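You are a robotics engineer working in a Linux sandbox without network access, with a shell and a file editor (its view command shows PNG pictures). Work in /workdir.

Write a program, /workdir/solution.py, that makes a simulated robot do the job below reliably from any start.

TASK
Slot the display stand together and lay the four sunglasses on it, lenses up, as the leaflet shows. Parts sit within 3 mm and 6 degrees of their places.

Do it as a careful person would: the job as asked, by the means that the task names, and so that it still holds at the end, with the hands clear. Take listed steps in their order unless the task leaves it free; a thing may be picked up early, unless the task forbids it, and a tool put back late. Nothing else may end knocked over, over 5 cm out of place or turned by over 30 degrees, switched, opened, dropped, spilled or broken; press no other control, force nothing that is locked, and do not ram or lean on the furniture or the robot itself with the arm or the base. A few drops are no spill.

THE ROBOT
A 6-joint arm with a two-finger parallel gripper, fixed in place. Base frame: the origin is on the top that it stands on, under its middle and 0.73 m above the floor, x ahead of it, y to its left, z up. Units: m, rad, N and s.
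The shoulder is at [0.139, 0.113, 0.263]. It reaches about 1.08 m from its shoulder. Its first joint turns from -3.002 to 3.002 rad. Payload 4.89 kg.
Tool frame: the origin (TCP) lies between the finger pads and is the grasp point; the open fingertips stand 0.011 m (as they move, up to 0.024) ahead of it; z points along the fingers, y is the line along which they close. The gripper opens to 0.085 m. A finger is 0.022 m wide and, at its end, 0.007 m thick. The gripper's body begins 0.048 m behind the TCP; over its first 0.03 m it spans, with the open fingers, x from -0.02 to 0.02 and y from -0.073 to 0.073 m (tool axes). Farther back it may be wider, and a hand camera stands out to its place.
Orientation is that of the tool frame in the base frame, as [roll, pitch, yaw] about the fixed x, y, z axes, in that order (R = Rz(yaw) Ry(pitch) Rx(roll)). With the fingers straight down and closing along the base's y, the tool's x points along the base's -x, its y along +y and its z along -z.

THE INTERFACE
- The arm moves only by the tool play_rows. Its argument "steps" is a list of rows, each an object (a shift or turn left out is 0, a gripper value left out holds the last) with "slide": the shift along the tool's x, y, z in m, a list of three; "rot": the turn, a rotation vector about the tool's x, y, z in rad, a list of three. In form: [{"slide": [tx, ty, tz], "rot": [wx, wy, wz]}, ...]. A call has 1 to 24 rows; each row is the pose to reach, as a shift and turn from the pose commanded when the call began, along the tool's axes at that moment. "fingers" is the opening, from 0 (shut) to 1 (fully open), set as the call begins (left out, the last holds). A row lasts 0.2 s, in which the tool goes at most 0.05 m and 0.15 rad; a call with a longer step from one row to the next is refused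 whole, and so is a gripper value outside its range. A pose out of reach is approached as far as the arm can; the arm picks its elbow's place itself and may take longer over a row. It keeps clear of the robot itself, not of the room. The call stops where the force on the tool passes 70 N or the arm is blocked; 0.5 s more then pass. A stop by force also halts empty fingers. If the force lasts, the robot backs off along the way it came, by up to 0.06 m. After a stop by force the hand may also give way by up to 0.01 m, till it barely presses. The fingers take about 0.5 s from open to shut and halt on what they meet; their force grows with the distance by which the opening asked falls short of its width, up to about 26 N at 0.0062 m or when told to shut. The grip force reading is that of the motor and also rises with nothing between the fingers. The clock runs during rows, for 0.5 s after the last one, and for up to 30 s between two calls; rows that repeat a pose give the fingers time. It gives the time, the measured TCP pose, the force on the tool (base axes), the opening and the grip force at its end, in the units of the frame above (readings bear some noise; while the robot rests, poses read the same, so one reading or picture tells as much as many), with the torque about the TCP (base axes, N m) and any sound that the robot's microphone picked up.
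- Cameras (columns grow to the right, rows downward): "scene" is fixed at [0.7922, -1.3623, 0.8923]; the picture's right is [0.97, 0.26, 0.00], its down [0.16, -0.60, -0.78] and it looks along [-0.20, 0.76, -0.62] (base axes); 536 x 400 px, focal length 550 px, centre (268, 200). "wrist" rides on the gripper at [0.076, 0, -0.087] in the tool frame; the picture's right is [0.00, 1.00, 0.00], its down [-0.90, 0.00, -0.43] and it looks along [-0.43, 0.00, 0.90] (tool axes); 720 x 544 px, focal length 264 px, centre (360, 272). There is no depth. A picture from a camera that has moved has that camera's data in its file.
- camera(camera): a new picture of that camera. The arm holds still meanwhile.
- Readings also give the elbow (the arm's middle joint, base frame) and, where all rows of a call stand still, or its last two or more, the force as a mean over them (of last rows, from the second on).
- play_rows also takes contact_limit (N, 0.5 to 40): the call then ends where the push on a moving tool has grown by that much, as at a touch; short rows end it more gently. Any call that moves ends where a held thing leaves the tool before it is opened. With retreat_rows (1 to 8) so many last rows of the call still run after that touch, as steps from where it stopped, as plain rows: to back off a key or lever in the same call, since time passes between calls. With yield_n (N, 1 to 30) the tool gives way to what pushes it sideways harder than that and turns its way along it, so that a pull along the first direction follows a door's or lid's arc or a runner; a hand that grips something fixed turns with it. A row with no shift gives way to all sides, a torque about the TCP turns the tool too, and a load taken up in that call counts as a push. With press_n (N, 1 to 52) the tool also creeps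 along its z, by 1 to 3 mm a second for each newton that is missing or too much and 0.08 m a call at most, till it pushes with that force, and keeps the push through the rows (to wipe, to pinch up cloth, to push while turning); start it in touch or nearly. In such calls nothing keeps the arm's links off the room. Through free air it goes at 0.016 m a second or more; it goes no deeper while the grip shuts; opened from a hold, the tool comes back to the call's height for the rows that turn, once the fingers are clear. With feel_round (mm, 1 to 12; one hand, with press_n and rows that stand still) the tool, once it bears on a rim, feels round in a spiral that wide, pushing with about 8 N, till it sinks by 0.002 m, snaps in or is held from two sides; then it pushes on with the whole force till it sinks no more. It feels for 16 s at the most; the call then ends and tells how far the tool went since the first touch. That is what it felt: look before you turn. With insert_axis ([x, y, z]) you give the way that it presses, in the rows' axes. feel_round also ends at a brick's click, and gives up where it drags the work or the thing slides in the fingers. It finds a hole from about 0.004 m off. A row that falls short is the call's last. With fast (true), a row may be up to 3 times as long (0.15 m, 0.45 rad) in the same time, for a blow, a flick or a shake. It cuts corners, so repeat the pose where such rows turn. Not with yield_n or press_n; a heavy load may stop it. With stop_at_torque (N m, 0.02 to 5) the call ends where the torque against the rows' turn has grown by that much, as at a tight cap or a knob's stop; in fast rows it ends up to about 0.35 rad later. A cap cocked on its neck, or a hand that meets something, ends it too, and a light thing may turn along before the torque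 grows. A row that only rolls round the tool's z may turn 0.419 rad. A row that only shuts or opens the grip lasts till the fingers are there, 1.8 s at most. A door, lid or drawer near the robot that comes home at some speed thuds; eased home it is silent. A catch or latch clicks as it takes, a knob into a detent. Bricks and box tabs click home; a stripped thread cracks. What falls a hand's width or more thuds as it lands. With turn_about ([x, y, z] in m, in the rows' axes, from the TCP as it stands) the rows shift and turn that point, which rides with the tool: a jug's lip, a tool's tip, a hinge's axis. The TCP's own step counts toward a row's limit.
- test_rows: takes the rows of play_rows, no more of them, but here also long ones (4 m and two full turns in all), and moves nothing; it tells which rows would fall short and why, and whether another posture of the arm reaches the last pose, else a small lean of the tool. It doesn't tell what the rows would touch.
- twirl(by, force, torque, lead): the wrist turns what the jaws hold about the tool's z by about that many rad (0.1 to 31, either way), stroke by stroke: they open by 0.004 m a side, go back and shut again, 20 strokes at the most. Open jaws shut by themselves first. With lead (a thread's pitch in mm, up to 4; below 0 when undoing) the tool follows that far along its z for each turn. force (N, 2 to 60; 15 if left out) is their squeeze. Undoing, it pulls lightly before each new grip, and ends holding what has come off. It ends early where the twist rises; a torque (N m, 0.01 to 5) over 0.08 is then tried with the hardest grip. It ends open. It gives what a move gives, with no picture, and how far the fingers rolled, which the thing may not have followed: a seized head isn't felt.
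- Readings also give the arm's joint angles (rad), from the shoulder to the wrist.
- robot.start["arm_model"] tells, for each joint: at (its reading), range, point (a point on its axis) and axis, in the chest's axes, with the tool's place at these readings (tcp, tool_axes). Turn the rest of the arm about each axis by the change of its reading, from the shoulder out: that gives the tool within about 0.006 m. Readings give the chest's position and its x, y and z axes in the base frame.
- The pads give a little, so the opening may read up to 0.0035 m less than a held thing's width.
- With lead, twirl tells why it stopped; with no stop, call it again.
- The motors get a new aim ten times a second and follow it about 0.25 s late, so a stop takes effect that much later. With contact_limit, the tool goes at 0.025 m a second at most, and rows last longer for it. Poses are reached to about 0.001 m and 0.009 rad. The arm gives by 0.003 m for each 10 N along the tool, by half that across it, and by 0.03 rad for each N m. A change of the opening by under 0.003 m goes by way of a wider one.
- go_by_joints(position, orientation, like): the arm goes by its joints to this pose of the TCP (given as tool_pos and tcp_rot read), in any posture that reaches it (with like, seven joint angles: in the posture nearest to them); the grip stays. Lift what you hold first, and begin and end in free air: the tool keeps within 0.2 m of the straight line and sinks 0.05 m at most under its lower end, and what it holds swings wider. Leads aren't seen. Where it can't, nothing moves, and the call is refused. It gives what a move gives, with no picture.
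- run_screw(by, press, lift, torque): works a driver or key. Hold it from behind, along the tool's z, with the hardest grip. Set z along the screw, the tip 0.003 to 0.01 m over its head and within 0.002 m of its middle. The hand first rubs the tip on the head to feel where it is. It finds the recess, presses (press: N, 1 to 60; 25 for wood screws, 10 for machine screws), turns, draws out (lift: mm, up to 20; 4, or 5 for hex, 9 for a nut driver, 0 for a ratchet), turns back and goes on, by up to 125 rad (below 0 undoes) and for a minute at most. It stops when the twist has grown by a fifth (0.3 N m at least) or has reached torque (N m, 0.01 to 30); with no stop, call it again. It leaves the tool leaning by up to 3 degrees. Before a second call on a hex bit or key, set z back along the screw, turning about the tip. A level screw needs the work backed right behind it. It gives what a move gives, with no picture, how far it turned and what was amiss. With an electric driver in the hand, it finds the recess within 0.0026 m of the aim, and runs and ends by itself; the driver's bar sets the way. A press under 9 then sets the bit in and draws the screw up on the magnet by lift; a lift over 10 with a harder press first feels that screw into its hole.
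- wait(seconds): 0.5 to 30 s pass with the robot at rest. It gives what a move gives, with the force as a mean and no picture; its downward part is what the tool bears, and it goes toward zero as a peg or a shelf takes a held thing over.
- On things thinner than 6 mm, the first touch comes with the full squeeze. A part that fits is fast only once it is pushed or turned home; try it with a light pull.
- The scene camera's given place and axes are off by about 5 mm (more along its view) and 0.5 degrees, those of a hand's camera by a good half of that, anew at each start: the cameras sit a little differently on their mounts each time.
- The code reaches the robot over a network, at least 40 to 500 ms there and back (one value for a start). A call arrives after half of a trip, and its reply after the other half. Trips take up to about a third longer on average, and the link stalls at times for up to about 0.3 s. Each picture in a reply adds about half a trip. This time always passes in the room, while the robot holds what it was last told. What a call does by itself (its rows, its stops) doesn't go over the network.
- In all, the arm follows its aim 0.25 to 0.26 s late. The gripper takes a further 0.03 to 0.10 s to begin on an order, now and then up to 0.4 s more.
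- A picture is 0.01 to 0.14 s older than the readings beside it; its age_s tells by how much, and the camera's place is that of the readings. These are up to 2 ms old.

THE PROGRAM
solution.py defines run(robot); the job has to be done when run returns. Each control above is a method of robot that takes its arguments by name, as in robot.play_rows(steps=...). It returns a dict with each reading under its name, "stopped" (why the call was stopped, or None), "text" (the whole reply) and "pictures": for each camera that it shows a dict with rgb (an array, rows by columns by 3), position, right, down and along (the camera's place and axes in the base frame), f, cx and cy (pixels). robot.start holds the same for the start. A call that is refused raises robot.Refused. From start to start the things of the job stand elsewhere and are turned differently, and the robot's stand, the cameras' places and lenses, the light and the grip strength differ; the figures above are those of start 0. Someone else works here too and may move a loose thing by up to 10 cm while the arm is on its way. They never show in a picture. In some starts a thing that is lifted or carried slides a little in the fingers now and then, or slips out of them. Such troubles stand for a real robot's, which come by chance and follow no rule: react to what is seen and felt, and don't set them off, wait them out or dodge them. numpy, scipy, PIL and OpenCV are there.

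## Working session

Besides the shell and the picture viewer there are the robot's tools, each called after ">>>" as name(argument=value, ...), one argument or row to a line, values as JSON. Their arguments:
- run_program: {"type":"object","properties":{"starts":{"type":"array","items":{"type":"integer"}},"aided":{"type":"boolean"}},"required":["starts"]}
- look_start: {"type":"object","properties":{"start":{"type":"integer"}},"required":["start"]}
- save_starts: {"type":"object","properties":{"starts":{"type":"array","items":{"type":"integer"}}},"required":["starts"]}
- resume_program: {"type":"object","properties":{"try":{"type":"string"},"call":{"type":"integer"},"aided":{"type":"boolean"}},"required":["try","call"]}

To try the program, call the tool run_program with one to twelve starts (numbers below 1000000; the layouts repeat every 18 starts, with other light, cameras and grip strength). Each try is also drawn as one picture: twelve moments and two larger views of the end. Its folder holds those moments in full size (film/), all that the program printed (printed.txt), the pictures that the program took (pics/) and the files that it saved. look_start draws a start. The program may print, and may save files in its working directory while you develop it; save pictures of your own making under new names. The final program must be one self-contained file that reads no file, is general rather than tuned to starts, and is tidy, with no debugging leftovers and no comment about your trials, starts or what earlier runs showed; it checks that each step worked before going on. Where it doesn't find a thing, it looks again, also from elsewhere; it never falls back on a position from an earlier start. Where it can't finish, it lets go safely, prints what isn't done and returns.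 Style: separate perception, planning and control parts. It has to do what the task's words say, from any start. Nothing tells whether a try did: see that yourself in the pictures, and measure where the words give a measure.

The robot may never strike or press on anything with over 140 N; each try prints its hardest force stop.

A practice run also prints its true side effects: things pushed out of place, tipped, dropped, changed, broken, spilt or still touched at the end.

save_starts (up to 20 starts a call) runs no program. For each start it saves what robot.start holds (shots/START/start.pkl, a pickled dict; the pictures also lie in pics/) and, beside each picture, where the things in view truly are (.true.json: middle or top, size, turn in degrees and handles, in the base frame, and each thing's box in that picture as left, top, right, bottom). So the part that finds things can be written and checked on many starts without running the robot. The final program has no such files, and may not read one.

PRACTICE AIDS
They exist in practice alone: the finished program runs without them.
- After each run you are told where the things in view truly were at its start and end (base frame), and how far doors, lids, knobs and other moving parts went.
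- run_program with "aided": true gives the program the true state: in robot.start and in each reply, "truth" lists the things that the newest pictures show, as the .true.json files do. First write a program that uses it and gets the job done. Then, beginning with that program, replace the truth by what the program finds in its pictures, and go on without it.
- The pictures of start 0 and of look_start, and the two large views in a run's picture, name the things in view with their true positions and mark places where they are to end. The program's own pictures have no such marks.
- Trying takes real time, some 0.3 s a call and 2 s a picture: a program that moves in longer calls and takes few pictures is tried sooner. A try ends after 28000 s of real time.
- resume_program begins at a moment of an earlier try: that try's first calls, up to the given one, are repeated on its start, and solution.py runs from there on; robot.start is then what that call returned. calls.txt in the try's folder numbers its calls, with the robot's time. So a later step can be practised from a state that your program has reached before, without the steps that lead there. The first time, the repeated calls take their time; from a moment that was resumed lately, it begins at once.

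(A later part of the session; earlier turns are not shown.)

```bash
cd /workdir/tmp; cat src/d_planning.py
```

```text
# ======================================================================================================================
# Planning
# ======================================================================================================================

DOWN = frame(pitch=np.pi)
SHOULDER, UPPER_ARM, FOREARM, ELBOW_ROOM = (60, 0, 263), 425, 392, 150
WRIST_OFFSET, WRIST_SET, WRIST_LENGTH, WRIST_REACH, WRIST_ROOM = 133, 100, 242, 800, 70
APPROACH, BOARD_OVERHANG, PUSH_GAP = 45.0, 18.0, 3.0
LEVEL, TILT_COST = 1.7, 0.7
LEAD = {CHEEK: 0.04, RAIL: 0.03, SIGN: 0.022}


def looking_down(x, y, z, yaw=0.0):
    return frame(x, y, z, yaw=yaw) @ DOWN


def along_fingers(tool, length):
    return tool @ frame(z=length)


def wrist_place(tool):
    """Where the wrist is, seen from above and counted from the first joint. This and the next also take many poses."""
    return tool[..., :2, 3] - WRIST_LENGTH * tool[..., :2, 2] - SHOULDER[:2]


def bearing(tool):
    x, y = np.moveaxis(wrist_place(tool), -1, 0)
    return np.arctan2(y, x) - np.arcsin(WRIST_OFFSET / np.maximum(np.hypot(x, y), WRIST_OFFSET))


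def sideways(tool, axis):
    """How far one of the tool's axes points to the left of the plane in which the arm bends."""
    return tool[..., 1, axis] * np.cos(bearing(tool)) - tool[..., 0, axis] * np.sin(bearing(tool))


def wrist_angle(tool):
    """How far the last joint is turned from the middle of its range, which is almost a full turn."""
    return np.arctan2(-sideways(tool, 0), sideways(tool, 1))


def forearm_end(tool):
    """Where the forearm carries the wrist."""
    left = np.stack([-np.sin(bearing(tool)), np.cos(bearing(tool)), np.zeros_like(bearing(tool))], -1)
    second_axis = np.cross(left, tool[..., :3, 2])
    second_axis /= np.maximum(np.linalg.norm(second_axis, axis=-1, keepdims=True), 1e-9)
    return along_fingers(tool, -WRIST_LENGTH)[..., :3, 3] + WRIST_SET * second_axis - WRIST_OFFSET * left


def clear_of_wall(tool):
    """A pose, shifted away from the robot as far as keeps the elbow from swinging back into the wall."""
    for _ in range(100):
        x, y, z = forearm_end(tool) - SHOULDER
        stretch, angle = np.linalg.norm((x, y, z)), bearing(tool)
        bend = np.arccos(min((UPPER_ARM ** 2 + stretch ** 2 - FOREARM ** 2) / (2 * UPPER_ARM * stretch), 1))
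        elbow = UPPER_ARM * np.cos(np.arctan2(z, np.hypot(x, y)) + bend)
        if elbow * np.cos(angle) - WRIST_OFFSET * max(np.sin(angle), 0) > -ELBOW_ROOM:
            break
        tool = nearer_the_robot(tool, -2)
    return tool


def crowding(bench, tool):
    """A cost for bringing the forearm close to the leaflet."""
    if bench.leaflet is None:
        return 0.0
    (solid, place), = bench.leaflet.bodies
    return (WRIST_ROOM - solid.gaps(carry(inv(place), forearm_end(tool)))).clip(0) / 10


def tilt_of(tool):
    return np.arccos(np.clip(-tool[..., 2, 2], -1, 1))


def comfortable(tool, slack=0.0):
    """Whether a pose keeps the arm from being cramped or stretched, and the wrist off its stops and off the table.

    The slack, from 0 to 1, allows for a part that does not lie quite as planned.
    """
    before = along_fingers(tool, -APPROACH)
    return ((np.linalg.norm(wrist_place(before), axis=-1) > 320 - 12 * slack)
            & (np.linalg.norm(forearm_end(before) - SHOULDER, axis=-1) < WRIST_REACH + 12 * slack)
            & (forearm_end(tool)[..., 2] > WRIST_ROOM + 10 * (1 - slack)) & (tilt_of(tool) < LEVEL + 0.05 * slack)
            & (abs(sideways(tool, 2)) < 0.95 + 0.02 * slack) & (abs(wrist_angle(tool)) < 2.8 + 0.1 * slack))


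def arm_angles(tool):
    """The arm's bearing, and the three turns of the wrist that then give the tool its orientation."""
    turned = frame(yaw=-bearing(tool)) @ tool @ DOWN
    return np.r_[bearing(tool), Rotation.from_matrix(turned[:3, :3]).as_euler('YXZ')]


def between(start, end, shares):
    """Poses on the straight way from start to end. On a longer way the tool turns as suits the wrist's joints."""
    poses = np.tile(np.eye(4), (len(shares), 1, 1))
    turn = twist_of(inv(start) @ end) * (0, 0, 0, 1, 1, 1)
    if np.linalg.norm(turn) < 0.15 and distance(start, end) < 50:
        poses = start @ motion(np.outer(shares, turn))
    else:
        angles = arm_angles(start) + np.outer(shares, arm_angles(end) - arm_angles(start))
        turns = Rotation.from_euler('z', angles[:, :1]) * Rotation.from_euler('YXZ', angles[:, 1:])
        poses[:, :3, :3] = turns.as_matrix() @ DOWN[:3, :3]
    poses[:, :3, 3] = start[:3, 3] + np.outer(shares, (end - start)[:3, 3])
    return list(poses)


def straight(start, end, top=45.0, first=8.0, last=8.0):
    """Poses from start to end, one for each row, in steps that grow from first to top and shrink to last."""
    turns = Rotation.from_matrix(np.array(between(start, end, np.linspace(0, 1, 11)))[:, :3, :3])
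    length = max(distance(start, end), 3300 * (turns[1:] * turns[:-1].inv()).magnitude().max(), 1e-3)
    marks = [0.0]
    while marks[-1] < length:
        marks.append(marks[-1] + min(top, first + 0.7 * marks[-1], last + 0.4 * (length - marks[-1])))
    return between(start, end, np.array(marks[1:]) / marks[-1])


def at_height(pose, height):
    return raised(pose, height - pose[2, 3])


def safe_height(bench, start, end, outline, margin=15):
    """The lowest height at which the tool gets from start to end with an outline of points clear of everything."""
    swept = np.vstack([carry(at_height(pose, 0), outline) for pose in straight(start, end, 10, 10, 10)])
    return margin - Relief(bench.points(), margin, 20).clearances(swept).min()


def hand_gap(obstacles, tool, opening):
    """How close the hand comes to some points on its way along the fingers to a pose."""
    points = carry(inv(tool), obstacles)
    points = points[(abs(points[:, :2]) < (110, 85)).all(1) & (points[:, 2] < 45)]
    hand = hand_solid(opening)
    return min(hand.gap_to(points + (0, 0, back)) for back in (0, 15, 30, 50)) if len(points) else 20.0


def wrist_gap(obstacles, tool):
    """How close the wrist and the forearm's end come to some points."""
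    axis = np.linspace(along_fingers(tool, -WRIST_LENGTH)[:3, 3], forearm_end(tool), 4)
    return np.linalg.norm(obstacles[:, None] - axis, axis=2).min() - WRIST_ROOM


def clears_table(bench, tools, grasp, margin=1.5):
    """Whether the hand, shut on a part or open round it, stays above the table or beyond its front edge."""
    points = np.vstack([hand_points(grasp.opening), hand_points(grasp.width)])
    local = inv(frame(5000) if bench.layby is None else bench.layby) @ tools
    beyond, above = (local[..., axis, :3] @ points.T + local[..., axis, 3:] for axis in (0, 2))
    return ((beyond > margin) | (above > 0.6)).all(-1)


class Grasp:
    """The tool's pose in a part's frame, the width gripped, and the openings to go round it and to let it go.

    With a final grasp the part can go into its seat. The poorer a grasp is, the higher is its cost.
    """

    def __init__(self, tool, width, opening, release, final=True, cost=0.0):
        self.tool, self.width, self.opening, self.release = tool, width, width + opening, width + release
        self.final, self.cost = final, cost


def best_way_round(bench, item):
    """A part's pose, or for a reversible part the opposite one if that gives the hand room or suits the wrist."""
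    kind, obstacles = item.kind, bench.points(but=item)

    def merit(pose):
        tool = pose @ kind.grip @ DOWN
        room = min(hand_gap(obstacles, tool, kind.width + 11), 5) - 3 * crowding(bench, tool)
        return room if kind is BOARD else 0, -abs(wrist_angle(tool))

    return max((item.pose @ turn for turn in kind.turns[:2]), key=merit)


def final_grasps(bench, seat):
    """Ways to hold a part for its seat. Those that lean along it serve where the arm cannot come straight down."""
    kind = seat.kind
    pitches = 0, 0.12, -0.12, 0.24, -0.24, 0.36, -0.36, 0.48, -0.48
    if kind not in GLASSES:
        return [Grasp(raised(kind.grip, rise) @ frame(pitch=pitch) @ DOWN, kind.width, 11, 10, cost=rise / 20)
                for pitch in pitches for rise in (0, 4)[:1 + (kind is BOARD)]]

    def across_lens(side, pitch, lean):
        beyond_rim = 5.5 + kind.width / 2 * np.sin(lean)
        grip = frame(*carry(GLASSES_AT_REST, np.array([33.3 * side, -0.3, 5])), pitch=pitch) @ frame(roll=-lean)
        tool = grip @ frame(z=finger_reach(kind.width) - beyond_rim, yaw=np.pi * (side < 0)) @ DOWN
        grasp = Grasp(tool, kind.width, 10, 4)
        grasp.cost = max(0.7 - hand_gap(stand, target @ tool, grasp.release), 0) + 0.3 * (side < 0)
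        return grasp

    target, stand = bench.target(seat), bench.points(but=bench.fitted.get(seat))
    leans = 0, 0.06, 0.12, 0.18, 0.24, 0.3, 0.32, 0.34, 0.36
    grasps = [across_lens(*way) for way in itertools.product((1, -1), pitches, leans)]
    return [grasp for grasp in grasps if grasp.cost < 4]


def pinch_spots(kind):
    """Frames whose y axis runs across a part where the fingers can hold it, each with the width there."""
    def along_y(width, *spots):
        return [(frame(*spot), width) for spot in spots]

    def along_z(width, *spots):
        return [(frame(*spot, roll=np.pi / 2), width) for spot in spots]

    if kind in GLASSES:
        spots = along_y(35, (33.3, -0.3, 5), (-33.3, -0.3, 5), (42, -0.3, -3.5), (-42, -0.3, -3.5))
        spots += along_z(4.5, (25, 11, 5.5), (-25, 11, 5.5))
        return [(GLASSES_AT_REST @ place, width) for place, width in spots] + along_y(6.5, (0, -9, 2))
    return {
        CHEEK: along_z(61.5, (TAB_X - STEP_DEPTH, 0, -22.25)) + along_z(39.5, (TAB_X, 0, -33.25))
        + along_y(6, (-26, 0, 10), (-100, 0, 32), (-117, 0, 0), (-26, 0, -42), (115, 0, -36)),
        RAIL: along_z(28, (64, 0, 0), (34, 0, 0), (0, 0, 0)) + along_y(6, (0, 0, 0), (64, 0, 0)),
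        BOARD: along_y(50, (0, 0, 0), (30, 0, 0), (64, 0, 0)) + along_z(6, (66, 0, 0), (0, 14, 0)),
        POST: [(frame(z=z, yaw=yaw), 14) for z in (40, 0, -50) for yaw in (0, np.pi / 2)],
        SIGN: along_y(4, (0, 0, 39), (80, 0, 39), (83, 0, 0), (45, 0, -39))
        + [(frame(87, 0, -53, yaw=np.pi / 2), 15.6)],
    }[kind]


def between_pads(kind, tool, width):
    """Whether a part has a face to offer to each pad."""
    x, y, z = carry(inv(tool), kind.points).T
    touched = y[(abs(x) < 10) & (abs(z - finger_reach(width) + 16) < 14) & (abs(y) > width / 2 - 1.5)]
    return min((touched > 0).sum(), (touched < 0).sum()) > (5 if kind in GLASSES else 1)


@functools.cache
def pinches(kind):
    """Ways to hold a part from any side, which serve to move it."""
    grasps, depths = [], (11, 6, 3.5) if kind in GLASSES else (11, 6, 1.8, 0.5)
    for (rank, (place, width)), side, depth, flip in itertools.product(
            enumerate(pinch_spots(kind)), np.radians(np.arange(0, 360, 15)), depths, (0, np.pi)):
        tool = place @ frame(pitch=side) @ frame(z=depth - finger_reach(width), yaw=flip)
        if between_pads(kind, tool, width) and hand_gap(kind.points, tool, width + 7) > 1:
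            cost = 0.2 + 0.02 * rank - depth / 60 + 0.2 * abs(np.sin(2 * side))
            grasps.append(Grasp(tool, width, 7, 7, final=False, cost=cost))
    return grasps


def resting_faces(kind):
    """Yields the ways in which a part can rest, centred on the table, each with the risk that it topples."""
    sides = [frame(**{axis: turn}) for axis in ('roll', 'pitch') for turn in (np.pi / 2, -np.pi / 2)]
    for number, face in enumerate([np.eye(4), squared(kind, HALF_TURNS['x'], 2), *sides]):
        points = carry(face, kind.points)
        slimness = np.ptp(points[:, 2]) / kind.size.min() - 1
        if slimness < 0.1 or number == 0:
            yield frame(*-points.mean(0)[:2], -points[:, 2].min()) @ face, slimness / 10


def tipped_ways(kind, face):
    """Yields poses from which a part that is let go settles on a face, each with its lowest point and a risk.

    Only the sunglasses, which have a right way up, need to be tipped.
    """
    yield face, np.zeros(3), 0
    points = carry(face, kind.points)
    for turn, side in itertools.product([(0.5, 0, 0), (0, 0.3, 0), (0, 0.6, 0)] * (kind in GLASSES), (1, -1)):
        tip = motion(side * np.r_[0, 0, 0, turn])
        heights = carry(tip, points)[:, 2]
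        lowest = points[heights < heights.min() + 0.5].mean(0)
        yield frame(*lowest * (1, 1, 0) - carry(tip, lowest)) @ tip @ face, lowest, 0.4 + 2 * max(turn)


class Layovers:
    """How to get from any grasp on a part to a final one, by laying it down at the lay-by and taking it anew.

    It may stand upright there or lie flat. With the gripped end out over the table's edge, the hand can lie level.
    """

    def __init__(self, bench, kind, finals):
        self.bench, self.kind, self.grasps = bench, kind, finals + pinches(kind)
        self.rests, self.falls, releases = [], [], []
        for face, wobble in resting_faces(kind):
            releases += self._releases_onto(face, wobble)
        self.releases, self.outcomes, self.fall_of, self.risks = map(np.array, zip(*releases))
        self.rests = np.array(self.rests)
        taking = np.array([np.min([self._efforts(self.rests @ turn @ grasp.tool, grasp) for turn in kind.turns], 0)
                           for grasp in self.grasps])
        laying = np.array([np.min([self._laying(turn @ grasp.tool, grasp) for turn in kind.turns], 0)
                           for grasp in pinches(kind)])
        costs = np.array([grasp.cost for grasp in self.grasps])
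        self.to_do = np.r_[np.zeros(len(finals)), np.full(len(laying), np.inf)]
        for _ in range(3):
            self.onward = 1 + self.risks + (taking + (costs + self.to_do)[:, None]).min(0)[self.outcomes]
            self.to_do[len(finals):] = (laying + self.onward).min(1)

    def _releases_onto(self, face, wobble):
        """Adds the poses of rest on a face, and the points that the part sweeps as it settles in each way.

        Yields each pose in which to let go, with the numbers of its pose of rest and its way, and its risk.
        """
        places = [frame(-inside, yaw=yaw) for inside in (120, 35, 22, 15, 10) for yaw in np.arange(36) * np.pi / 18]
        for way, lowest, risk in tipped_ways(self.kind, face):
            for number, place in enumerate(places, len(self.rests)):
                inside = -place[0, 3]
                if carry(place, lowest)[0] < -8 and inside > 30 * (risk > 0) + 100 * (wobble > 0.5):
                    yield self.bench.layby @ place @ way, number, len(self.falls), risk + wobble + (16 / inside) ** 2
            fall = motion(np.outer(np.linspace(0, 1, 6), twist_of(inv(way) @ face)))
            self.falls.append(np.vstack([carry(pose, thinned(self.kind.points, 150)) for pose in fall[:6 if risk else 1]]))
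        self.rests += [self.bench.layby @ place @ face for place in places]

    def _laying(self, tool, grasp):
        """The effort of each way to lay the part down, given the tool's pose in the part's frame."""
        free = np.array([hand_solid(grasp.release).gap_to(carry(inv(tool), fall)) > -1.5 for fall in self.falls])
        return np.where(free[self.fall_of], self._efforts(self.releases @ tool, grasp), np.inf)

    def _efforts(self, tools, grasp):
        possible = comfortable(tools)
        possible[possible] = clears_table(self.bench, tools[possible], grasp, 4)
        return np.where(possible, TILT_COST * tilt_of(tools) + abs(wrist_angle(tools)) / 50, np.inf)

    def places_for(self, load):
        """Yields the tool's pose at which to let the held part go and the pose that this then takes, the best first."""
        tools, obstacles = load.tool_for(self.releases), self.bench.points()
        costs = self._laying(inv(load.hold), load.grasp) + self.onward
        for k in np.argsort(costs)[:np.isfinite(costs).sum()]:
            rest = self.rests[self.outcomes[k]]
            if min(hand_gap(obstacles, tools[k], load.grasp.release), wrist_gap(obstacles, tools[k]) + 15,
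                   part_gap(load, rest, obstacles)) > 15:
                yield tools[k], rest


def by_cost(bench, poses, grasps, to_do, most_tilt):
    """The pairs of one of a part's poses and a grasp that the arm may manage, the cheapest first."""
    tools = np.array(poses)[:, None] @ np.array([grasp.tool for grasp in grasps])
    costs = TILT_COST * tilt_of(tools) + crowding(bench, tools) + [grasp.cost for grasp in grasps] + to_do
    possible = np.isfinite(costs) & (tilt_of(tools) < most_tilt) & ((tilt_of(tools) < 0.7) | comfortable(tools, 1))
    return [(poses[i], grasps[k]) for i, k in sorted(zip(*np.nonzero(possible)), key=lambda pair: costs[pair])]


def ways_to_take(bench, item, grasps, to_do=0.0):
    """Yields the part's pose and a grasp for which the hand has room, the cheapest first."""
    kind, obstacles = item.kind, bench.points(but=item)
    poses = [item.pose @ turn for turn in kind.turns] if item.astray else [item.pose]
    in_the_open = bench.layby is not None and distance(item.pose, bench.layby) < 200
    for pose, grasp in by_cost(bench, poses, grasps, to_do, np.pi if in_the_open else 1.1):
        tool = pose @ grasp.tool
        made_for_it = grasp.final and not item.astray and kind not in GLASSES
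        if made_for_it and kind.in_holder or (
                clears_table(bench, tool, grasp) and (tilt_of(tool) < 0.7 or wrist_gap(obstacles, tool) > 0)
                and hand_gap(obstacles, tool, grasp.opening) > (-1 if made_for_it else 0.6)):
            yield pose, grasp


def slides(bench, item):
    """Yields the poses to which a part can be slid along or across itself, the nearest first."""
    obstacles = bench.points(but=item)
    angles = heading(item.lengthwise) + np.r_[np.add.outer((0, np.pi), (0, 0.05, -0.05)).ravel(), np.pi / 2, -np.pi / 2]
    yield item.pose
    for way in range(5, 330, 5):
        poses = {angle: frame(way * np.cos(angle), way * np.sin(angle)) @ item.pose for angle in angles}
        angles = [angle for angle, pose in poses.items() if part_gap(item, pose, obstacles) > -1.5]
        yield from (poses[angle] for angle in angles)


def way_out(bench, item, grasp):
    """The shift that gets a gripped part and the hand from under whatever overhangs them."""
    def rises(pose, margin):
        return all(min(part_gap(item, raised(pose, height), obstacles),
                       hand_gap(obstacles, raised(pose, height) @ grasp.tool, grasp.width)) > min(height / 8 - 2, margin)
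                   for height in range(4, 130, 4))

    obstacles = bench.points(but=item)
    obstacles = obstacles[(obstacles[:, 2] > item.points[:, 2].min()) & (abs(obstacles - item.middle) < 300).all(1)]
    near = itertools.takewhile(lambda pose: distance(pose, item.pose) < 32, slides(bench, item))
    free = itertools.chain((pose for pose in near if rises(pose, 2)),
                           (pose for pose in slides(bench, item) if rises(pose, -1.5)))
    return next(free, item.pose) @ inv(item.pose)


def course_of(shift):
    return round(np.arctan2(shift[1, 3], shift[0, 3]), 3)


def shifts_into_the_open(bench, item, layovers):
    """The shortest shift on each course after which a part can be gripped; last one that only gets it to lie flat."""
    kind, obstacles, shifts = item.kind, bench.points(but=item), {}
    face = item.pose[:3, kind.size.argmin()]
    flat = item.pose if abs(face[2]) > 0.99 else squared(kind, item.pose, kind.size.argmin())
    flat = raised(flat, max(item.points[:, 2].min(), 0) - carry(flat, kind.points)[:, 2].min())
    options = by_cost(bench, [flat @ turn for turn in kind.turns], layovers.grasps, layovers.to_do, 0.5)
    options = [(pose @ grasp.tool, grasp) for pose, grasp in options if clears_table(bench, pose @ grasp.tool, grasp)]
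    for slid in itertools.islice(slides(bench, item), 1, None):
        shift = slid @ inv(item.pose)
        middle = carry(shift, item.middle)
        if (course_of(shift) not in shifts and np.linalg.norm(middle[:2]) > 380
                and carry(inv(bench.layby), middle)[0] < -20 and part_gap(item, shift @ flat, obstacles) > -1.5
                and any(hand_gap(obstacles, shift @ tool, grasp.opening + 4) > 0.6 for tool, grasp in options[:40])):
            shifts[course_of(shift)] = shift
    downhill = face[:2] * np.sign(face[2])
    slope = np.linalg.norm(downhill)
    return [*shifts.values(), *([frame(*20 * downhill / slope)] if slope > 0.1 else [])]


def pushes(bench, item, layovers):
    """Yields a pose of the shut fingers behind a part and a shift by which to push it, those with most room first."""
    def behind(course, lean, depth, aside, turn):
        points = carry(inv(course), item.points)
        lane = points[abs(points[:, 1] - aside) < 8]
        low = max(lane[lane[:, 0] < lane[:, 0].min() + 4, 2].max() - depth, 1.2)
        back = lane[lane[:, 2] > low, 0].min(initial=0) - PUSH_GAP
        tool = frame(0, 0, 0, *lean) @ looking_down(0, 0, finger_reach(0), turn * np.pi / 2)
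        tips = carry(tool, corners(box(22, 15, (finger_reach(0) - 4, finger_reach(0)))))
        return course @ frame(back - tips[:, 0].max(), aside, low - tips[:, 2].min()) @ tool

    obstacles = bench.points(but=item)
    leans = (0, 0), (0.2, 0), (-0.2, 0), (0, 0.2), (0, -0.2)
    for room, shift in itertools.product((4, 0.8), shifts_into_the_open(bench, item, layovers)):
        for way in itertools.product(leans, (10, 6, 4, 2), (0, 3, -3, 6, -6, 9, -9), range(4)):
            tool = behind(frame(*item.middle[:2], yaw=course_of(shift)), *way)
            if (abs(wrist_angle(tool)) < 2.4 and hand_gap(obstacles, tool, 0) > room
                    and all(hand_gap(obstacles, pose, 0) > room for pose in straight(tool, shift @ tool, 20, 20, 20))):
                yield tool, shift


def nearer_the_robot(pose, way):
    return frame(*-way * pose[:2, 3] / np.linalg.norm(pose[:2, 3])) @ pose


def within_reach(tool):
    """A pose that looks down, shifted towards the robot or away from it as far as the arm needs."""
    height = tool[2, 3]
    farthest = np.hypot(np.sqrt(WRIST_REACH ** 2 - (height - 20) ** 2) + WRIST_SET, WRIST_OFFSET)
    too_far = max(np.linalg.norm(wrist_place(tool)) - farthest, 0)
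    too_near = max((320 if height > 150 else 360) - np.linalg.norm(tool[:2, 3]), 0)
    return nearer_the_robot(tool, too_far - too_near)


def viewpoint(bench, item):
    """A pose from which to look at a loose part. Upright plates are seen from the side that faces the stand."""
    grip = item.pose @ item.kind.grip
    aside = 55 * np.sign((inv(grip) @ bench.base.pose)[1, 3]) * (item.kind in (CHEEK, RAIL, SIGN))
    return looking_down(*carry(grip, np.array([0, aside, 70])), heading(grip))


def viewpoints_round(item):
    """Two poses from which to look at a part that is astray."""
    level, length = item.lengthwise, item.kind.size.max()
    level = level @ frame(yaw=np.pi * (np.cos(heading(level) - bearing(level @ DOWN)) < 0))
    return [level @ frame(0.25 * length, side * 0.3 * length, 0.75 * length) @ DOWN for side in (1, -1)]


def next_probe(misses, axes, window=0.5):
    """The offset along the free axes at which a part is most likely to go in, given those at which it did not."""
    grid = np.array(list(itertools.product(np.linspace(-6, 6, 41), repeat=2))) * axes
    odds = np.exp(-(grid ** 2).sum(1) / 8)
    for miss in misses:
        odds *= 1 - 0.8 * np.exp(-((grid - miss * axes / window) ** 4).sum(1))
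    return window * grid[odds.argmax()]


def foot_of(kind):
    """The point of a part that is aimed at its seat."""
    low = kind.points.min(0)
    return np.array([low[0] if kind is CHEEK else 0, 0, low[2]])


def above_seat(kind, target, gap):
    """A part's pose before it goes into its seat. One end leads, so that it finds one slot after the other."""
    foot = frame(*foot_of(kind))
    return raised(target, kind.joint_depth + gap) @ foot @ frame(pitch=-LEAD.get(kind, 0.0)) @ inv(foot)


def flat_spot(seat):
    """A shift from a seat at which its part meets a flat face, and the height of its foot when it does."""
    along, across = {CHEEK: (4, 8), RAIL: (12, -10), POST: (0, 8), SIGN: (9, -4.7)}[seat.kind]
    lever = seat.supports[0].place[1, 3] + along + 3 if seat.supports else 0
    return frame(along, across), seat.kind.joint_depth + LEAD.get(seat.kind, 0.0) * lever


def inspection_poses(bench, seat):
    """Poses from which the camera sees a fitted part aslant, so that its height shows."""
    x, y, z = seat.place[:3, 3]
    if seat.kind is CHEEK:
        poses = looking_down(20, 1.9 * y, 140), looking_down(30, 1.9 * y - 30, 170, -np.pi / 2)
    elif seat.kind is POST:
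        poses = looking_down(x, y, 215, -np.pi / 2), looking_down(x + 10, 1.3 * y, 225)
    else:
        poses = looking_down(x + 60, -45, z + 75, -np.pi / 2), looking_down(x + 30, 0, z + 95)
    return [bench.base.pose @ pose for pose in poses]
```

```bash
cd /workdir/tmp; sed -n 1,300p src/e_control.py
```

```text
# ======================================================================================================================
# Control
# ======================================================================================================================

FULL_OPENING = 85.0
GIVE = 0.3
PECK_FORCE = {CHEEK: 1.4, RAIL: 2.5, SIGN: 2.0}


class Arm:
    """Moves the tool through absolute poses. Rows count from the pose last commanded, which is kept in aim."""

    def __init__(self, robot):
        self.robot, self.camera = robot, Camera()
        self.load = None
        self._read(robot.start)
        self.aim = self.pose

    def _read(self, reply):
        self.pose = frame(*1000 * np.array(reply['tool_pos']), *reply['tcp_rot'])
        self.opening = 1000 * reply['gripper_width']
        self.force = np.array(reply['force'])

    def _check_load(self):
        load = self.load
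        if load and self.opening < 2:
            self.load = None
            raise Setback(f'the {load.kind.name} slipped out of the fingers')
        if load and load.trusted and abs(self.opening - load.grasp.width) > 4:
            load.trusted = False
            raise Setback(f'the {load.kind.name} has turned in the fingers')

    def _rows(self, poses):
        steps = [twist_of(inv(self.aim) @ pose) for pose in poses]
        for before, step in zip(steps, steps[1:]):
            if np.linalg.norm(step[3:] - before[3:]) > np.pi:
                step[3:] *= 1 - 2 * np.pi / np.linalg.norm(step[3:])
        return [{'slide': list(step[:3] / 1000), 'rot': list(step[3:])} for step in steps]

    def reaches(self, poses):
        """Tells whether the arm can go through the poses, coming to the first from the height that it is at."""
        over = at_height(poses[0], max(self.aim[2, 3], poses[0][2, 3]))
        rows = self._rows(straight(self.aim, over, 300, 300, 300) + poses)
        return 'fall short' not in self.robot.test_rows(steps=rows)['text']

    def _play(self, poses, **options):
        try:
            reply = self.robot.play_rows(steps=self._rows(poses), **options)
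        except self.robot.Refused as refusal:
            raise Setback(f'a move was refused: {refusal}') from refusal
        self._read(reply)
        stopped, fell_short = reply['stopped'] or '', 'out of reach' in reply['text']
        if fell_short or 'now the measured one' in reply['text']:
            self.aim = self.pose
        elif stopped:
            way = [pose for a, b in zip([self.aim, *poses], poses) for pose in straight(a, b, 0.3, 0.3, 0.3)]
            self.aim = min(way, key=lambda pose: distance(pose, self.pose))
        else:
            self.aim = poses[-1]
        if np.linalg.norm(self.force) < 2.5 and (stopped or len(poses) > 1 and poses[-1] is poses[-2]):
            trust = np.repeat((0.6 if 'yield_n' in options else 0.3, 0.2), 3)
            self.aim = self.aim @ motion(trust * twist_of(inv(self.aim) @ self.pose))
        self._check_load()
        if 'left the tool' in stopped and not self.load:
            return self._play(straight(self.aim, poses[-1], 25), **options)
        if fell_short or 'passed its limit' in stopped or stopped and 'contact_limit' not in options:
            raise Setback('the arm was held up')
        return bool(stopped)

    def follow(self, poses, **options):
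        """Plays the poses as rows; tells whether something stopped the tool."""
        return any(self._play(poses[start:start + 24], **options) for start in range(0, len(poses), 24))

    def move(self, goal, top=45.0, first=8.0, settle=False, opening=None, **options):
        way = [clear_of_wall(pose) for pose in straight(self.aim, goal, top, first, min(top, 1.5 if settle else 8.0))]
        poses = [pose for a, b in zip([self.aim, *way], way) for pose in straight(a, b, 48, 48, 48)]
        if opening is not None:
            options['fingers'] = opening / FULL_OPENING
        return self.follow(poses + poses[-1:] if settle else poses, **options)

    def creep(self, poses, limit=None):
        """Small moves, in the yielding mode, which follows them best. The limit is the push that ends them."""
        poses = straight(self.aim, poses[0], 20, 20, 20)[:-1] + poses
        return self.follow(poses + poses[-1:], yield_n=30, **({'contact_limit': limit} if limit else {}))

    def press(self, poses, force):
        """Plays the poses while pushing along the fingers."""
        self.follow(poses, press_n=force)
        self.aim = at_height(self.aim, self.pose[2, 3] - GIVE * max(self.force[2], 0))

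    def set_fingers(self, opening):
        self.follow([self.aim] * 2, fingers=opening / FULL_OPENING)

    def look(self):
        return View(self.robot.camera(camera='wrist')['pictures']['wrist'], self.opening, self.camera)


class Load:
    """A part in the fingers, with its pose in the tool's frame. One that is no longer trusted has to be taken anew."""

    def __init__(self, kind, grasp, hold):
        self.kind, self.grasp, self.hold = kind, grasp, hold
        self.trusted, self.tries = True, 0

    def tool_for(self, pose):
        return pose @ inv(self.hold)


class Worker:
    """Does the steps of the job with an arm, and keeps the bench up to date."""

    def __init__(self, robot):
        self.arm, self.bench = Arm(robot), Bench()
        self.tried, self.setbacks = [], 0
        self.vantages = itertools.cycle((0, 60, -40))

    def untried(self, tool):
        """Whether a pose differs from those at which the present part was handled in vain."""
        return not any((abs(twist_of(inv(other) @ tool)) < np.repeat((5, 0.1), 3)).all() for other in self.tried)

    # Getting about and looking

    def outline(self, opening=None):
        """Points on the hand and on what it holds, in the tool's frame."""
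        arm = self.arm
        points = [hand_points(round(width)) for width in {arm.opening, opening or arm.opening}]
        return np.vstack(points + ([carry(arm.load.hold, arm.load.kind.points)] if arm.load else []))

    def travel(self, goal, opening=None):
        """Up, across and down to a pose. A load is lowered by feel, and so is the hand in among things."""
        arm, outline = self.arm, self.outline(opening)
        height = safe_height(self.bench, arm.aim, goal, outline, 25 if arm.load else 15)
        top = 35 if arm.load else 45
        if height > arm.aim[2, 3] + 1:
            arm.move(at_height(arm.aim, height), top)
        over = at_height(goal, max(height, goal[2, 3]))
        arm.move(over, top, settle=over[2, 3] == goal[2, 3], opening=opening)
        by_feel = arm.load or safe_height(self.bench, goal, goal, outline, 5) > goal[2, 3]
        if over[2, 3] > goal[2, 3] and arm.move(goal, top, settle=True, **({'contact_limit': 5} if by_feel else {})):
            raise Setback('something is in the way')

    def look_from(self, tool, opening=None):
        """Takes a picture from a pose, or from as near it as the arm can reach and keep clear."""
        for _ in range(2):
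            tool = within_reach(tool)
            tool = at_height(tool, max(tool[2, 3], safe_height(self.bench, tool, tool, self.outline(opening))))
        self.travel(tool, opening)
        return self.arm.look()

    def view_from(self, tool):
        self.arm.move(tool, settle=True)
        return self.arm.look()

    def survey(self, aside):
        """Finds the base, calibrates the camera on it, and finds the loose parts."""
        arm, bench = self.arm, self.bench
        radius = np.linalg.norm(arm.aim[:2, 3])
        arm.move(looking_down(*arm.aim[:2, 3] * max(1, 560 / radius), 350), opening=20)
        overview = self.view_from(looking_down(400, -400 + aside, 380))
        bench.spot_base(overview)
        x, y = bench.base.pose[:2, 3]
        close = [self.view_from(looking_down(x + ahead, y, z, yaw))
                 for ahead, z, yaw in ((35, 200, -2.9), (0, 180, -1.57), (-35, 200, 0))]
        wide = [overview] + [self.view_from(looking_down(x - 10, y + left, 300)) for left in (-240, 250)]
        bench.calibrate(close, wide)
        for kind in KINDS:
            bench.spot_loose(kind, wide)
        bench.infer_holders()
        bench.spot_leaflet([self.view_from(looking_down(290, -440, 400))] + wide)

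    def look_around(self):
        """Finds the stand and the loose parts anew, looking again from elsewhere while a part is missing."""
        bench, held = self.bench, self.arm.load and self.arm.load.kind
        for ahead in itertools.islice(self.vantages, 3):
            x, y = bench.base.pose[:2, 3]
            places = [y, y - 240, y + 250] + ([] if bench.layby is None else [bench.layby[1, 3]])
            views = [self.look_from(looking_down(max(x, 380) + ahead, place, 330)) for place in places]
            bench.find_stand(views)
            bench.confirm_loose(views)
            for kind in KINDS:
                while bench.missing(kind) > (kind is held) and bench.spot_missing(kind, views):
                    pass
            if not any(bench.missing(kind) > (kind is held) for kind in KINDS):
                return

    def find_layby(self):
        """Looks for bare table at the front edge, beyond the kit."""
        if self.bench.layby is None:
            self.bench.spot_layby(self.look_from(looking_down(580, self.bench.points()[:, 1].max() + 170, 280)))

    # Taking a part

    def find_part(self, seat):
        """Chooses a loose part for a seat, one that is astray before any other, and measures it from close by."""
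        bench, kind = self.bench, seat.kind
        items = [item for item in bench.loose if item.kind is kind]
        if not items:
            raise Setback(f'no {kind.name} was found')
        item = min(items, key=lambda item: (not item.astray, distance(item.pose, bench.target(seat))))
        if not item.astray:
            item.pose = best_way_round(bench, item)
        for _ in range(3):
            expected = item.middle
            if item.astray:
                there = bench.examine(item, [self.look_from(tool, 20) for tool in viewpoints_round(item)])
            else:
                there = bench.locate(item, [self.look_from(viewpoint(bench, item), kind.width + 11)])
            if not there:
                break
            if np.linalg.norm(item.middle - expected) < 8:
                return item
        bench.remove(item)
        raise Setback(f'the {kind.name} is not where it was')

    @functools.cache
    def layovers(self, seat):
        self.find_layby()
        return Layovers(self.bench, seat.kind, final_grasps(self.bench, seat))

    def first_in_reach(self, item, ways):
        """The first grasp that the arm can reach, if there is one. The part's pose is turned to suit it."""
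        for pose, grasp in itertools.islice(ways, 150):
            tool = nearer_the_robot(pose @ grasp.tool, 6)
            if self.untried(pose @ grasp.tool) and self.arm.reaches([along_fingers(tool, -APPROACH), tool]):
                item.pose = pose
                return grasp
        return None

    def choose_grasp(self, item, seat):
        """A final grasp if possible, or else the one that leads to it soonest."""
        grasp = self.first_in_reach(item, ways_to_take(self.bench, item, final_grasps(self.bench, seat)))
        if grasp:
            return grasp
        layovers = self.layovers(seat)
        return self.first_in_reach(item, ways_to_take(self.bench, item, layovers.grasps, layovers.to_do))

    def take(self, item, grasp):
        """Grips a part and lifts it out of its place. One that anybody could have moved gets a last look first."""
        arm, bench, kind = self.arm, self.bench, item.kind
        tool = item.pose @ grasp.tool
        shift = way_out(bench, item, grasp) if item.astray or item in bench.loose and not kind.in_holder else np.eye(4)
        self.tried.append(tool)
        self.travel(along_fingers(tool, -APPROACH), grasp.opening)
        if not (kind.in_holder or item.astray or bench.still_there(item, arm.look())):
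            bench.remove(item)
            raise Setback(f'the {kind.name} has been moved')
        if arm.move(tool, 5, settle=True, contact_limit=4):
            if distance(arm.pose, tool) > 2:
                arm.move(along_fingers(tool, -APPROACH), 10, 2)
                item.astray = True
                raise Setback(f'the fingers met something on the way to the {kind.name}')
            arm.creep([along_fingers(arm.aim, -1.5)])
        hold = motion(twist_of(inv(arm.pose) @ tool) * (1, 0, 1, 0, 1, 0)) @ inv(grasp.tool)
        arm.set_fingers(0)
        if abs(arm.opening - grasp.width) > 2:
            arm.set_fingers(grasp.opening)
            arm.move(along_fingers(tool, -APPROACH), 10, 2)
            raise Setback(f'the fingers missed the {kind.name}')
        self.tried.pop()
        bench.remove(item)
        arm.load = Load(kind, grasp, hold)
        if shift[:2, 3].any():
            arm.move(raised(shift @ arm.aim, 1.5), 6, 2)
        arm.move(raised(arm.aim, 30), 10, 2)

    def push_clear(self, item, seat):
        """Pushes a part that the fingers cannot get round to where they can."""
        arm = self.arm
        for start, shift in pushes(self.bench, item, self.layovers(seat)):
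            if self.untried(start) and arm.reaches([start, shift @ start]):
                break
        else:
            raise Setback(f'the {item.kind.name} cannot be gripped where it lies')
        self.tried.append(start)
        self.travel(along_fingers(start, -APPROACH), 0)
        if arm.move(start, 5, settle=True, contact_limit=3):
            if distance(arm.pose, start) > 4:
                raise Setback(f'the fingers met something on the way to the {item.kind.name}')
            arm.creep([along_fingers(arm.aim, -1.5)])
        begin, course = arm.aim, shift[:2, 3] / np.linalg.norm(shift[:2, 3])
        arm.move(frame(*PUSH_GAP * course) @ shift @ begin, 4, 2, contact_limit=4)
        item.pose = frame(*(arm.aim - begin)[:2, 3] - PUSH_GAP * course) @ item.pose
        arm.move(raised(frame(*-2 * course) @ arm.aim, 40), 10, 2)

    def lay_over(self, seat):
        """Lays the held part down at the lay-by, so that it can be taken in a better way."""
        arm, bench, load = self.arm, self.bench, self.arm.load
        for tool, pose in itertools.islice(self.layovers(seat).places_for(load), 40):
            if self.untried(tool) and arm.reaches([tool, along_fingers(tool, -APPROACH)]):
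                break
        else:
            raise Setback(f'there is no way to lay the {load.kind.name} down')
        self.tried.append(tool)
        self.travel(raised(tool, 30))
        if not arm.move(raised(tool, -25), 1.2, 1.2, contact_limit=1.5):
            raise Setback(f'the {load.kind.name} does not meet the table')
        self.let_go()
        bench.loose.append(Item(load.kind, pose, astray=True))
```

```bash
cd /workdir/tmp; sed -n 301,560p src/e_control.py; cat src/f_job.py; cat chaos.py
```

```text
    def fetch(self, seat):
        """Gets a part into the fingers in such a way that it can go into its seat."""
        for _ in range(8):
            load = self.arm.load
            if not load:
                item = self.bench.fitted.get(seat) or self.find_part(seat)
                grasp = self.choose_grasp(item, seat)
                if grasp:
                    self.take(item, grasp)
                else:
                    self.push_clear(item, seat)
            elif load.grasp.final and load.trusted and load.tries < 2:
                load.tries += 1
                return
            else:
                self.lay_over(seat)
        raise Setback(f'no good hold on the {seat.kind.name} was found')

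    # Putting it in

    def line_up(self, seat, aside):
        """Brings the held part over its seat, shifted aside, and measures both; gives the picture."""
        arm, bench, load = self.arm, self.bench, self.arm.load
        self.travel(load.tool_for(above_seat(seat.kind, bench.target(seat) @ aside, 20)))
        view = arm.look()
        load.hold = bench.measure_held(load.kind, load.hold, view)
        held = load.kind.shape.bodies_at(view.tool @ load.hold)
        bench.follow_stand([view], held)
        if seat.kind not in GLASSES:
            bench.follow_supports(seat, [view], held)
        arm.creep([load.tool_for(above_seat(seat.kind, bench.target(seat) @ aside, 18))])
        return view

    def touch_off(self, seat):
        """Lines the held part up, feeling on the way how far it has slid down in the fingers, which shows badly."""
        arm, bench, load = self.arm, self.bench, self.arm.load
        aside, height = flat_spot(seat)
        view = self.line_up(seat, aside)
        spot = bench.target(seat) @ aside
        if not self.lower(spot, height - 15, 1.2):
            raise Setback(f'the {load.kind.name} does not meet the stand where it should')
        slide = self.foot_offset(spot)[2] - height
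        load.hold = inv(arm.pose) @ raised(arm.pose @ load.hold, -slide)
        if abs(slide) > 1:
            load.hold = bench.measure_held(load.kind, load.hold, view)
        arm.creep([raised(arm.aim, 4), load.tool_for(above_seat(seat.kind, bench.target(seat), 5))])

    def foot(self):
        """Where the point of the held part is that goes in first."""
        return carry(self.arm.pose @ self.arm.load.hold, foot_of(self.arm.load.kind))

    def foot_offset(self, target):
        return carry(inv(target), self.foot()) - foot_of(self.arm.load.kind)

    def tool_with_foot_at(self, point, facing):
        tool = facing.copy()
        tool[:3, 3] = point + self.arm.pose[:3, 3] - self.foot()
        return tool

    def lower(self, target, until, limit, offset=(0, 0), lift=0.0, facing=None):
        """Moves the held part to an offset from its target, then down to a height; tells whether it met something."""
        arm = self.arm
        facing = arm.aim if facing is None else facing
        home = carry(target, foot_of(arm.load.kind) + (*offset, 0))
        height = self.foot()[2] - home[2] + lift
        arm.creep([self.tool_with_foot_at(home + (0, 0, height), facing)])
        rows = [self.tool_with_foot_at(home + (0, 0, h), facing) for h in np.arange(until, height, 0.8)[::-1]]
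        return bool(rows) and arm.creep(rows, limit)

    def sink(self, target, until, enough, axes=(1, 1), wobble=0.0):
        """Lowers the held part towards a height over its target; unless it gets low enough, tries beside that.

        A part that enters two slots is also turned a little from try to try, by about the wobble.
        """
        kind, facing, lowest, misses = self.arm.load.kind, self.arm.aim, np.inf, []
        while len(misses) < 25:
            count = len(misses)
            turned = frame(yaw=wobble * np.log1p(count) * np.sin(4.3 * count)) @ facing
            limit = PECK_FORCE.get(kind, 1.2) + 0.04 * count
            stopped = self.lower(target, until, limit, next_probe(misses, axes), 1.5 * (count > 0), turned)
            *offset, height = self.foot_offset(target)
            if not stopped or height < enough:
                return
            misses = [np.array(offset)] + misses * int(height > lowest - 3)
            lowest = min(lowest, height)
        raise Setback(f'the {kind.name} does not go in')

    def twist_in(self, target):
        """Sets a post on its hole and twists it to and fro, which lets its bevelled foot slide in."""
        arm, facing, misses = self.arm, self.arm.aim, []
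        while len(misses) < 12:
            if not self.lower(target, 8, 1.5, next_probe(misses, (1, 1), 1.1), 1.5 * bool(misses), facing):
                return
            touch = self.foot()[2]
            for _ in range(3):
                before = self.foot()[2]
                arm.press([arm.aim @ frame(yaw=0.05 * side) for side in (1, 1, -1, -1, 1, 1, -1, -1, 0, 0)], 4)
                if self.foot()[2] < touch - 2.5 or self.foot_offset(target)[2] < 9:
                    return
                if self.foot()[2] > max(before, touch - 0.4) - 0.15:
                    break
            misses.append(self.foot_offset(target)[:2])
        raise Setback('the post does not go in')

    def feel_groove_end(self, target):
        """Slides the cheek's back corner to the end of its groove; gives the target as felt.

        A stop well short of where the end was seen may be friction, and is tried once more.
        """
        arm = self.arm
        for _ in range(2):
            ways = np.arange(0.6, max(self.foot_offset(target)[0], 0) + 5, 0.6)
            if not arm.creep([frame(*-way * target[:3, 0]) @ arm.aim for way in ways], 2.2):
                raise Setback('the cheek has not found its groove')
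            along, across, _ = self.foot_offset(target)
            if along < 1.2:
                break
        return target @ frame(along + 0.6, across)

    def press_home(self, target):
        """Levels the held part and presses it down."""
        arm, load = self.arm, self.arm.load
        level = load.tool_for(raised(target, 1.5))
        for way in straight(arm.aim, level, 2, 2, 2), []:
            arm.creep(way + [raised((way or [arm.aim])[-1], -h) for h in np.arange(0.8, 5, 0.8)], 5)
            height = (inv(target) @ arm.pose @ load.hold)[2, 3]
            if height < 1:
                break
        if height > 3.5:
            raise Setback(f'the {load.kind.name} does not go all the way in')

    def slot_in(self, seat):
        self.touch_off(seat)
        target = self.bench.target(seat)
        if seat.kind is CHEEK:
            self.sink(target @ frame(4), 10, 11.5, (0, 1))
            target = self.feel_groove_end(target)
            self.lower(target, 1.5, 5)
        elif seat.kind is POST:
            self.twist_in(target)
            target = target @ frame(*self.foot_offset(target)[:2])
            self.lower(target, 2, 5)
        else:
            self.sink(target, 2.5, 4, wobble=0.006)
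            target = self.bench.upright_target(seat)
        self.press_home(target)

    def let_go(self, back=APPROACH):
        """Opens the fingers and draws them back; gives the part as it was left."""
        arm, load = self.arm, self.arm.load
        item = Item(load.kind, arm.pose @ load.hold)
        arm.load = None
        arm.set_fingers(load.grasp.release + max(arm.opening - load.grasp.width, 0))
        arm.move(along_fingers(arm.aim, -back), 25, 2)
        return item

    def push_board_home(self, seat):
        """Pushes a board along the tabs by its end. As it drops over them, the fingers pass above it."""
        arm, opening = self.arm, 24
        start = self.bench.target(seat) @ frame(89, 0, 5.5 + finger_reach(opening)) @ DOWN
        arm.move(raised(start @ frame(-BOARD_OVERHANG - 5), 20), opening=opening)
        arm.move(start @ frame(-BOARD_OVERHANG - 5), 10, settle=True)
        arm.creep([start @ frame(way) for way in np.r_[-BOARD_OVERHANG - 3:-4:2, -4:7:0.8]], 2)
        arm.move(raised(arm.aim @ frame(-3), 45), 25, 2)

    def put(self, seat):
        """Puts the held part into its seat and lets go."""
        if seat.kind is BOARD:
            self.line_up(seat, frame(BOARD_OVERHANG))
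            self.sink(self.bench.target(seat) @ frame(BOARD_OVERHANG, 0, 6), -4, 5, (0, 1))
            self.bench.fitted[seat] = self.let_go(25)
            self.push_board_home(seat)
        elif seat.kind in GLASSES:
            self.line_up(seat, frame())
            self.sink(self.bench.target(seat), -4, 5, (0, 1))
            self.bench.fitted[seat] = self.let_go()
        else:
            self.slot_in(seat)
            self.bench.fitted[seat] = self.let_go()

    # Checking and mending

    def check(self, seat):
        """Tells whether a part sits in its seat, looking a second time before it says no."""
        bench, views = self.bench, []
        for tool in inspection_poses(bench, seat):
            views.append(self.look_from(tool))
            bench.follow_stand(views, but=bench.fitted[seat])
            if bench.measure_placed(seat, views):
                return True
        if not bench.fitted[seat].seen:
            del bench.fitted[seat]
        return False

    def rub_board_home(self, seat):
        """Moves a board that lies on its tabs about under the fingertips until it drops over them."""
        arm, bench, opening = self.arm, self.bench, 10
        board, target = bench.fitted[seat].pose, bench.target(seat)
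        tips = frame(z=3 + finger_reach(opening)) @ DOWN
        self.travel(raised(level_with(board, board) @ tips, 12), opening)
        arm.creep([raised(arm.aim, -h) for h in np.arange(0.8, 20, 0.8)], 3)
        middle = at_height(target @ tips, arm.aim[2, 3] - 0.5)
        spiral = [middle @ frame(0.2 * turn * np.cos(turn), 0.15 * turn * np.sin(turn)) for turn in np.arange(0, 13, 0.6)]
        arm.creep(straight(arm.aim, middle, 1, 1, 1) + spiral)
        arm.move(raised(arm.aim, 40), 25, 2)

    def work_on(self, seat):
        """Does what is still needed for a seat: brings its part, or mends how that sits."""
        item = self.bench.fitted.get(seat)
        if item and seat.kind is BOARD:
            self.rub_board_home(seat)
            return
        self.fetch(seat)
        self.put(seat)

    def fit(self, seat):
        """Gets a part into its seat; tells whether that worked."""
        lost, self.tried = False, []
        for attempt in range(12):
            try:
                if lost:
                    self.back_off()
                    self.look_around()
                if not ((lost or not attempt) and seat in self.bench.fitted):
                    self.work_on(seat)
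                if self.check(seat):
                    return True
                print(f'{seat.name}: does not sit right yet')
                lost = seat not in self.bench.fitted
            except Setback as setback:
                print(f'{seat.name}: {setback}')
                lost = True
            self.setbacks += lost
        return False

    def back_off(self):
        self.arm.move(within_reach(raised(self.arm.aim, 40)), 10, 2)

    def put_aside(self):
        """Lowers what is held onto the table beyond the kit, as it hangs."""
        arm = self.arm
        self.travel(frame(*(450, self.bench.points()[:, 1].max() + 150) - arm.aim[:2, 3]) @ at_height(arm.aim, 200))
        arm.move(at_height(arm.aim, 20), 5, contact_limit=1.5)
        self.let_go()

    def withdraw(self):
        """Lays down what is still held, and lifts the hand clear."""
        for attempt in range(3):
            try:
                if self.arm.load and attempt:
                    self.put_aside()
                elif self.arm.load:
                    self.lay_over(next(seat for seat in SEATS if seat.kind is self.arm.load.kind))
                self.travel(looking_down(500, -400, 350))
                return
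            except Setback as setback:
                print(f'withdrawing: {setback}')


# ======================================================================================================================
# The job
# ======================================================================================================================

def seats_for(*kinds):
    return [seat for seat in SEATS if seat.kind in kinds]


def assemble(worker):
    """Works through the leaflet; gives the seats that are not done.

    What lies loosely is checked again at the end of its stage, and so is all that a mishap may have knocked.
    """
    for aside in (0, 80, -80):
        try:
            worker.survey(aside)
            break
        except Setback as setback:
            print(f'survey: {setback}')
    else:
        return SEATS
    queue = seats_for(CHEEK, RAIL, BOARD, POST, SIGN) + seats_for(BOARD) + seats_for(*GLASSES) + seats_for(SIGN, *GLASSES)
    while queue:
        seat, setbacks = queue.pop(0), worker.setbacks
        if not worker.fit(seat):
            return [other for other in SEATS if other is seat or other not in worker.bench.fitted]
        if setbacks < worker.setbacks < 20:
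            queue[:0] = [other for other in seats_for(RAIL, BOARD) if other in worker.bench.fitted and other is not seat]
    return []


def run(robot):
    worker = Worker(robot)
    undone = assemble(worker)
    worker.withdraw()
    print('Not done: ' + ', '.join(seat.name for seat in undone) if undone else 'The stand is complete.')
CH = {}
plain_follow, plain_take, plain_fit = Arm.follow, Worker.take, Worker.fit
def chaos_follow(arm, poses, **options):
    if arm.load and CH.get('left') is not None and 'yield_n' not in options and 'press_n' not in options:
        k = CH['left']
        if k >= len(poses): CH['left'] -= len(poses)
        else:
            CH['left'] = None
            if k and plain_follow(arm, poses[:k], **options): return True
            load, arm.load = arm.load, None
            rest = poses[k:k + 3]; rest += rest[-1:] * (3 - len(rest))
            print('  DROP', STATE['calls'], load.kind.name, carry(arm.pose @ load.hold, load.kind.middle), 'in stand', carry(inv(STATE['worker'].bench.base.pose) @ arm.pose @ load.hold, load.kind.middle))
            plain_follow(arm, rest, fingers=(load.grasp.width + 14) / 85)
            arm.load = load
            plain_follow(arm, poses[k + 3:k + 6] or rest[-1:] * 3, fingers=0)
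            return plain_follow(arm, poses[k + 6:] or poses[-1:], **options)
    return plain_follow(arm, poses, **options)
def chaos_take(w, item, grasp):
    plain_take(w, item, grasp)
    if CH.get('seat') in CH['plan']: CH['plan'].remove(CH['seat']); CH['left'] = int(CH['rng'].integers(0, 24))
def chaos_fit(w, seat):
    CH['seat'] = seat; CH['left'] = None; c = STATE['calls']; dropped = seat in CH['plan']
    ok = plain_fit(w, seat)
    if dropped or not ok: CH['res'].append(f"{seat.name}:{'ok' if ok else 'FAIL'}/{STATE['calls'] - c}")
    return ok or (seat.kind not in (CHEEK, POST) and not w.arm.load and sum('FAIL' in r for r in CH['res']) < 2)
Arm.follow, Worker.take, Worker.fit = chaos_follow, chaos_take, chaos_fit
def experiment(robot):
    rng = CH['rng'] = np.random.default_rng(int(np.asarray(robot.start['pictures']['wrist']['rgb']).sum())); CH['res'] = []
    CH['plan'] = [rng.choice(seats_for(*k)) for k, p in (((CHEEK,), .6), ((RAIL,), .8), ((BOARD,), .8), ((POST,), .7), ((SIGN,), .6), (GLASSES, 1), (GLASSES, .4)) if rng.random() < p]
    CH['plan'] = list(dict.fromkeys(CH['plan']))
    try: real_run(robot)
    finally: print('chaos ' + ', '.join(CH['res']))
```

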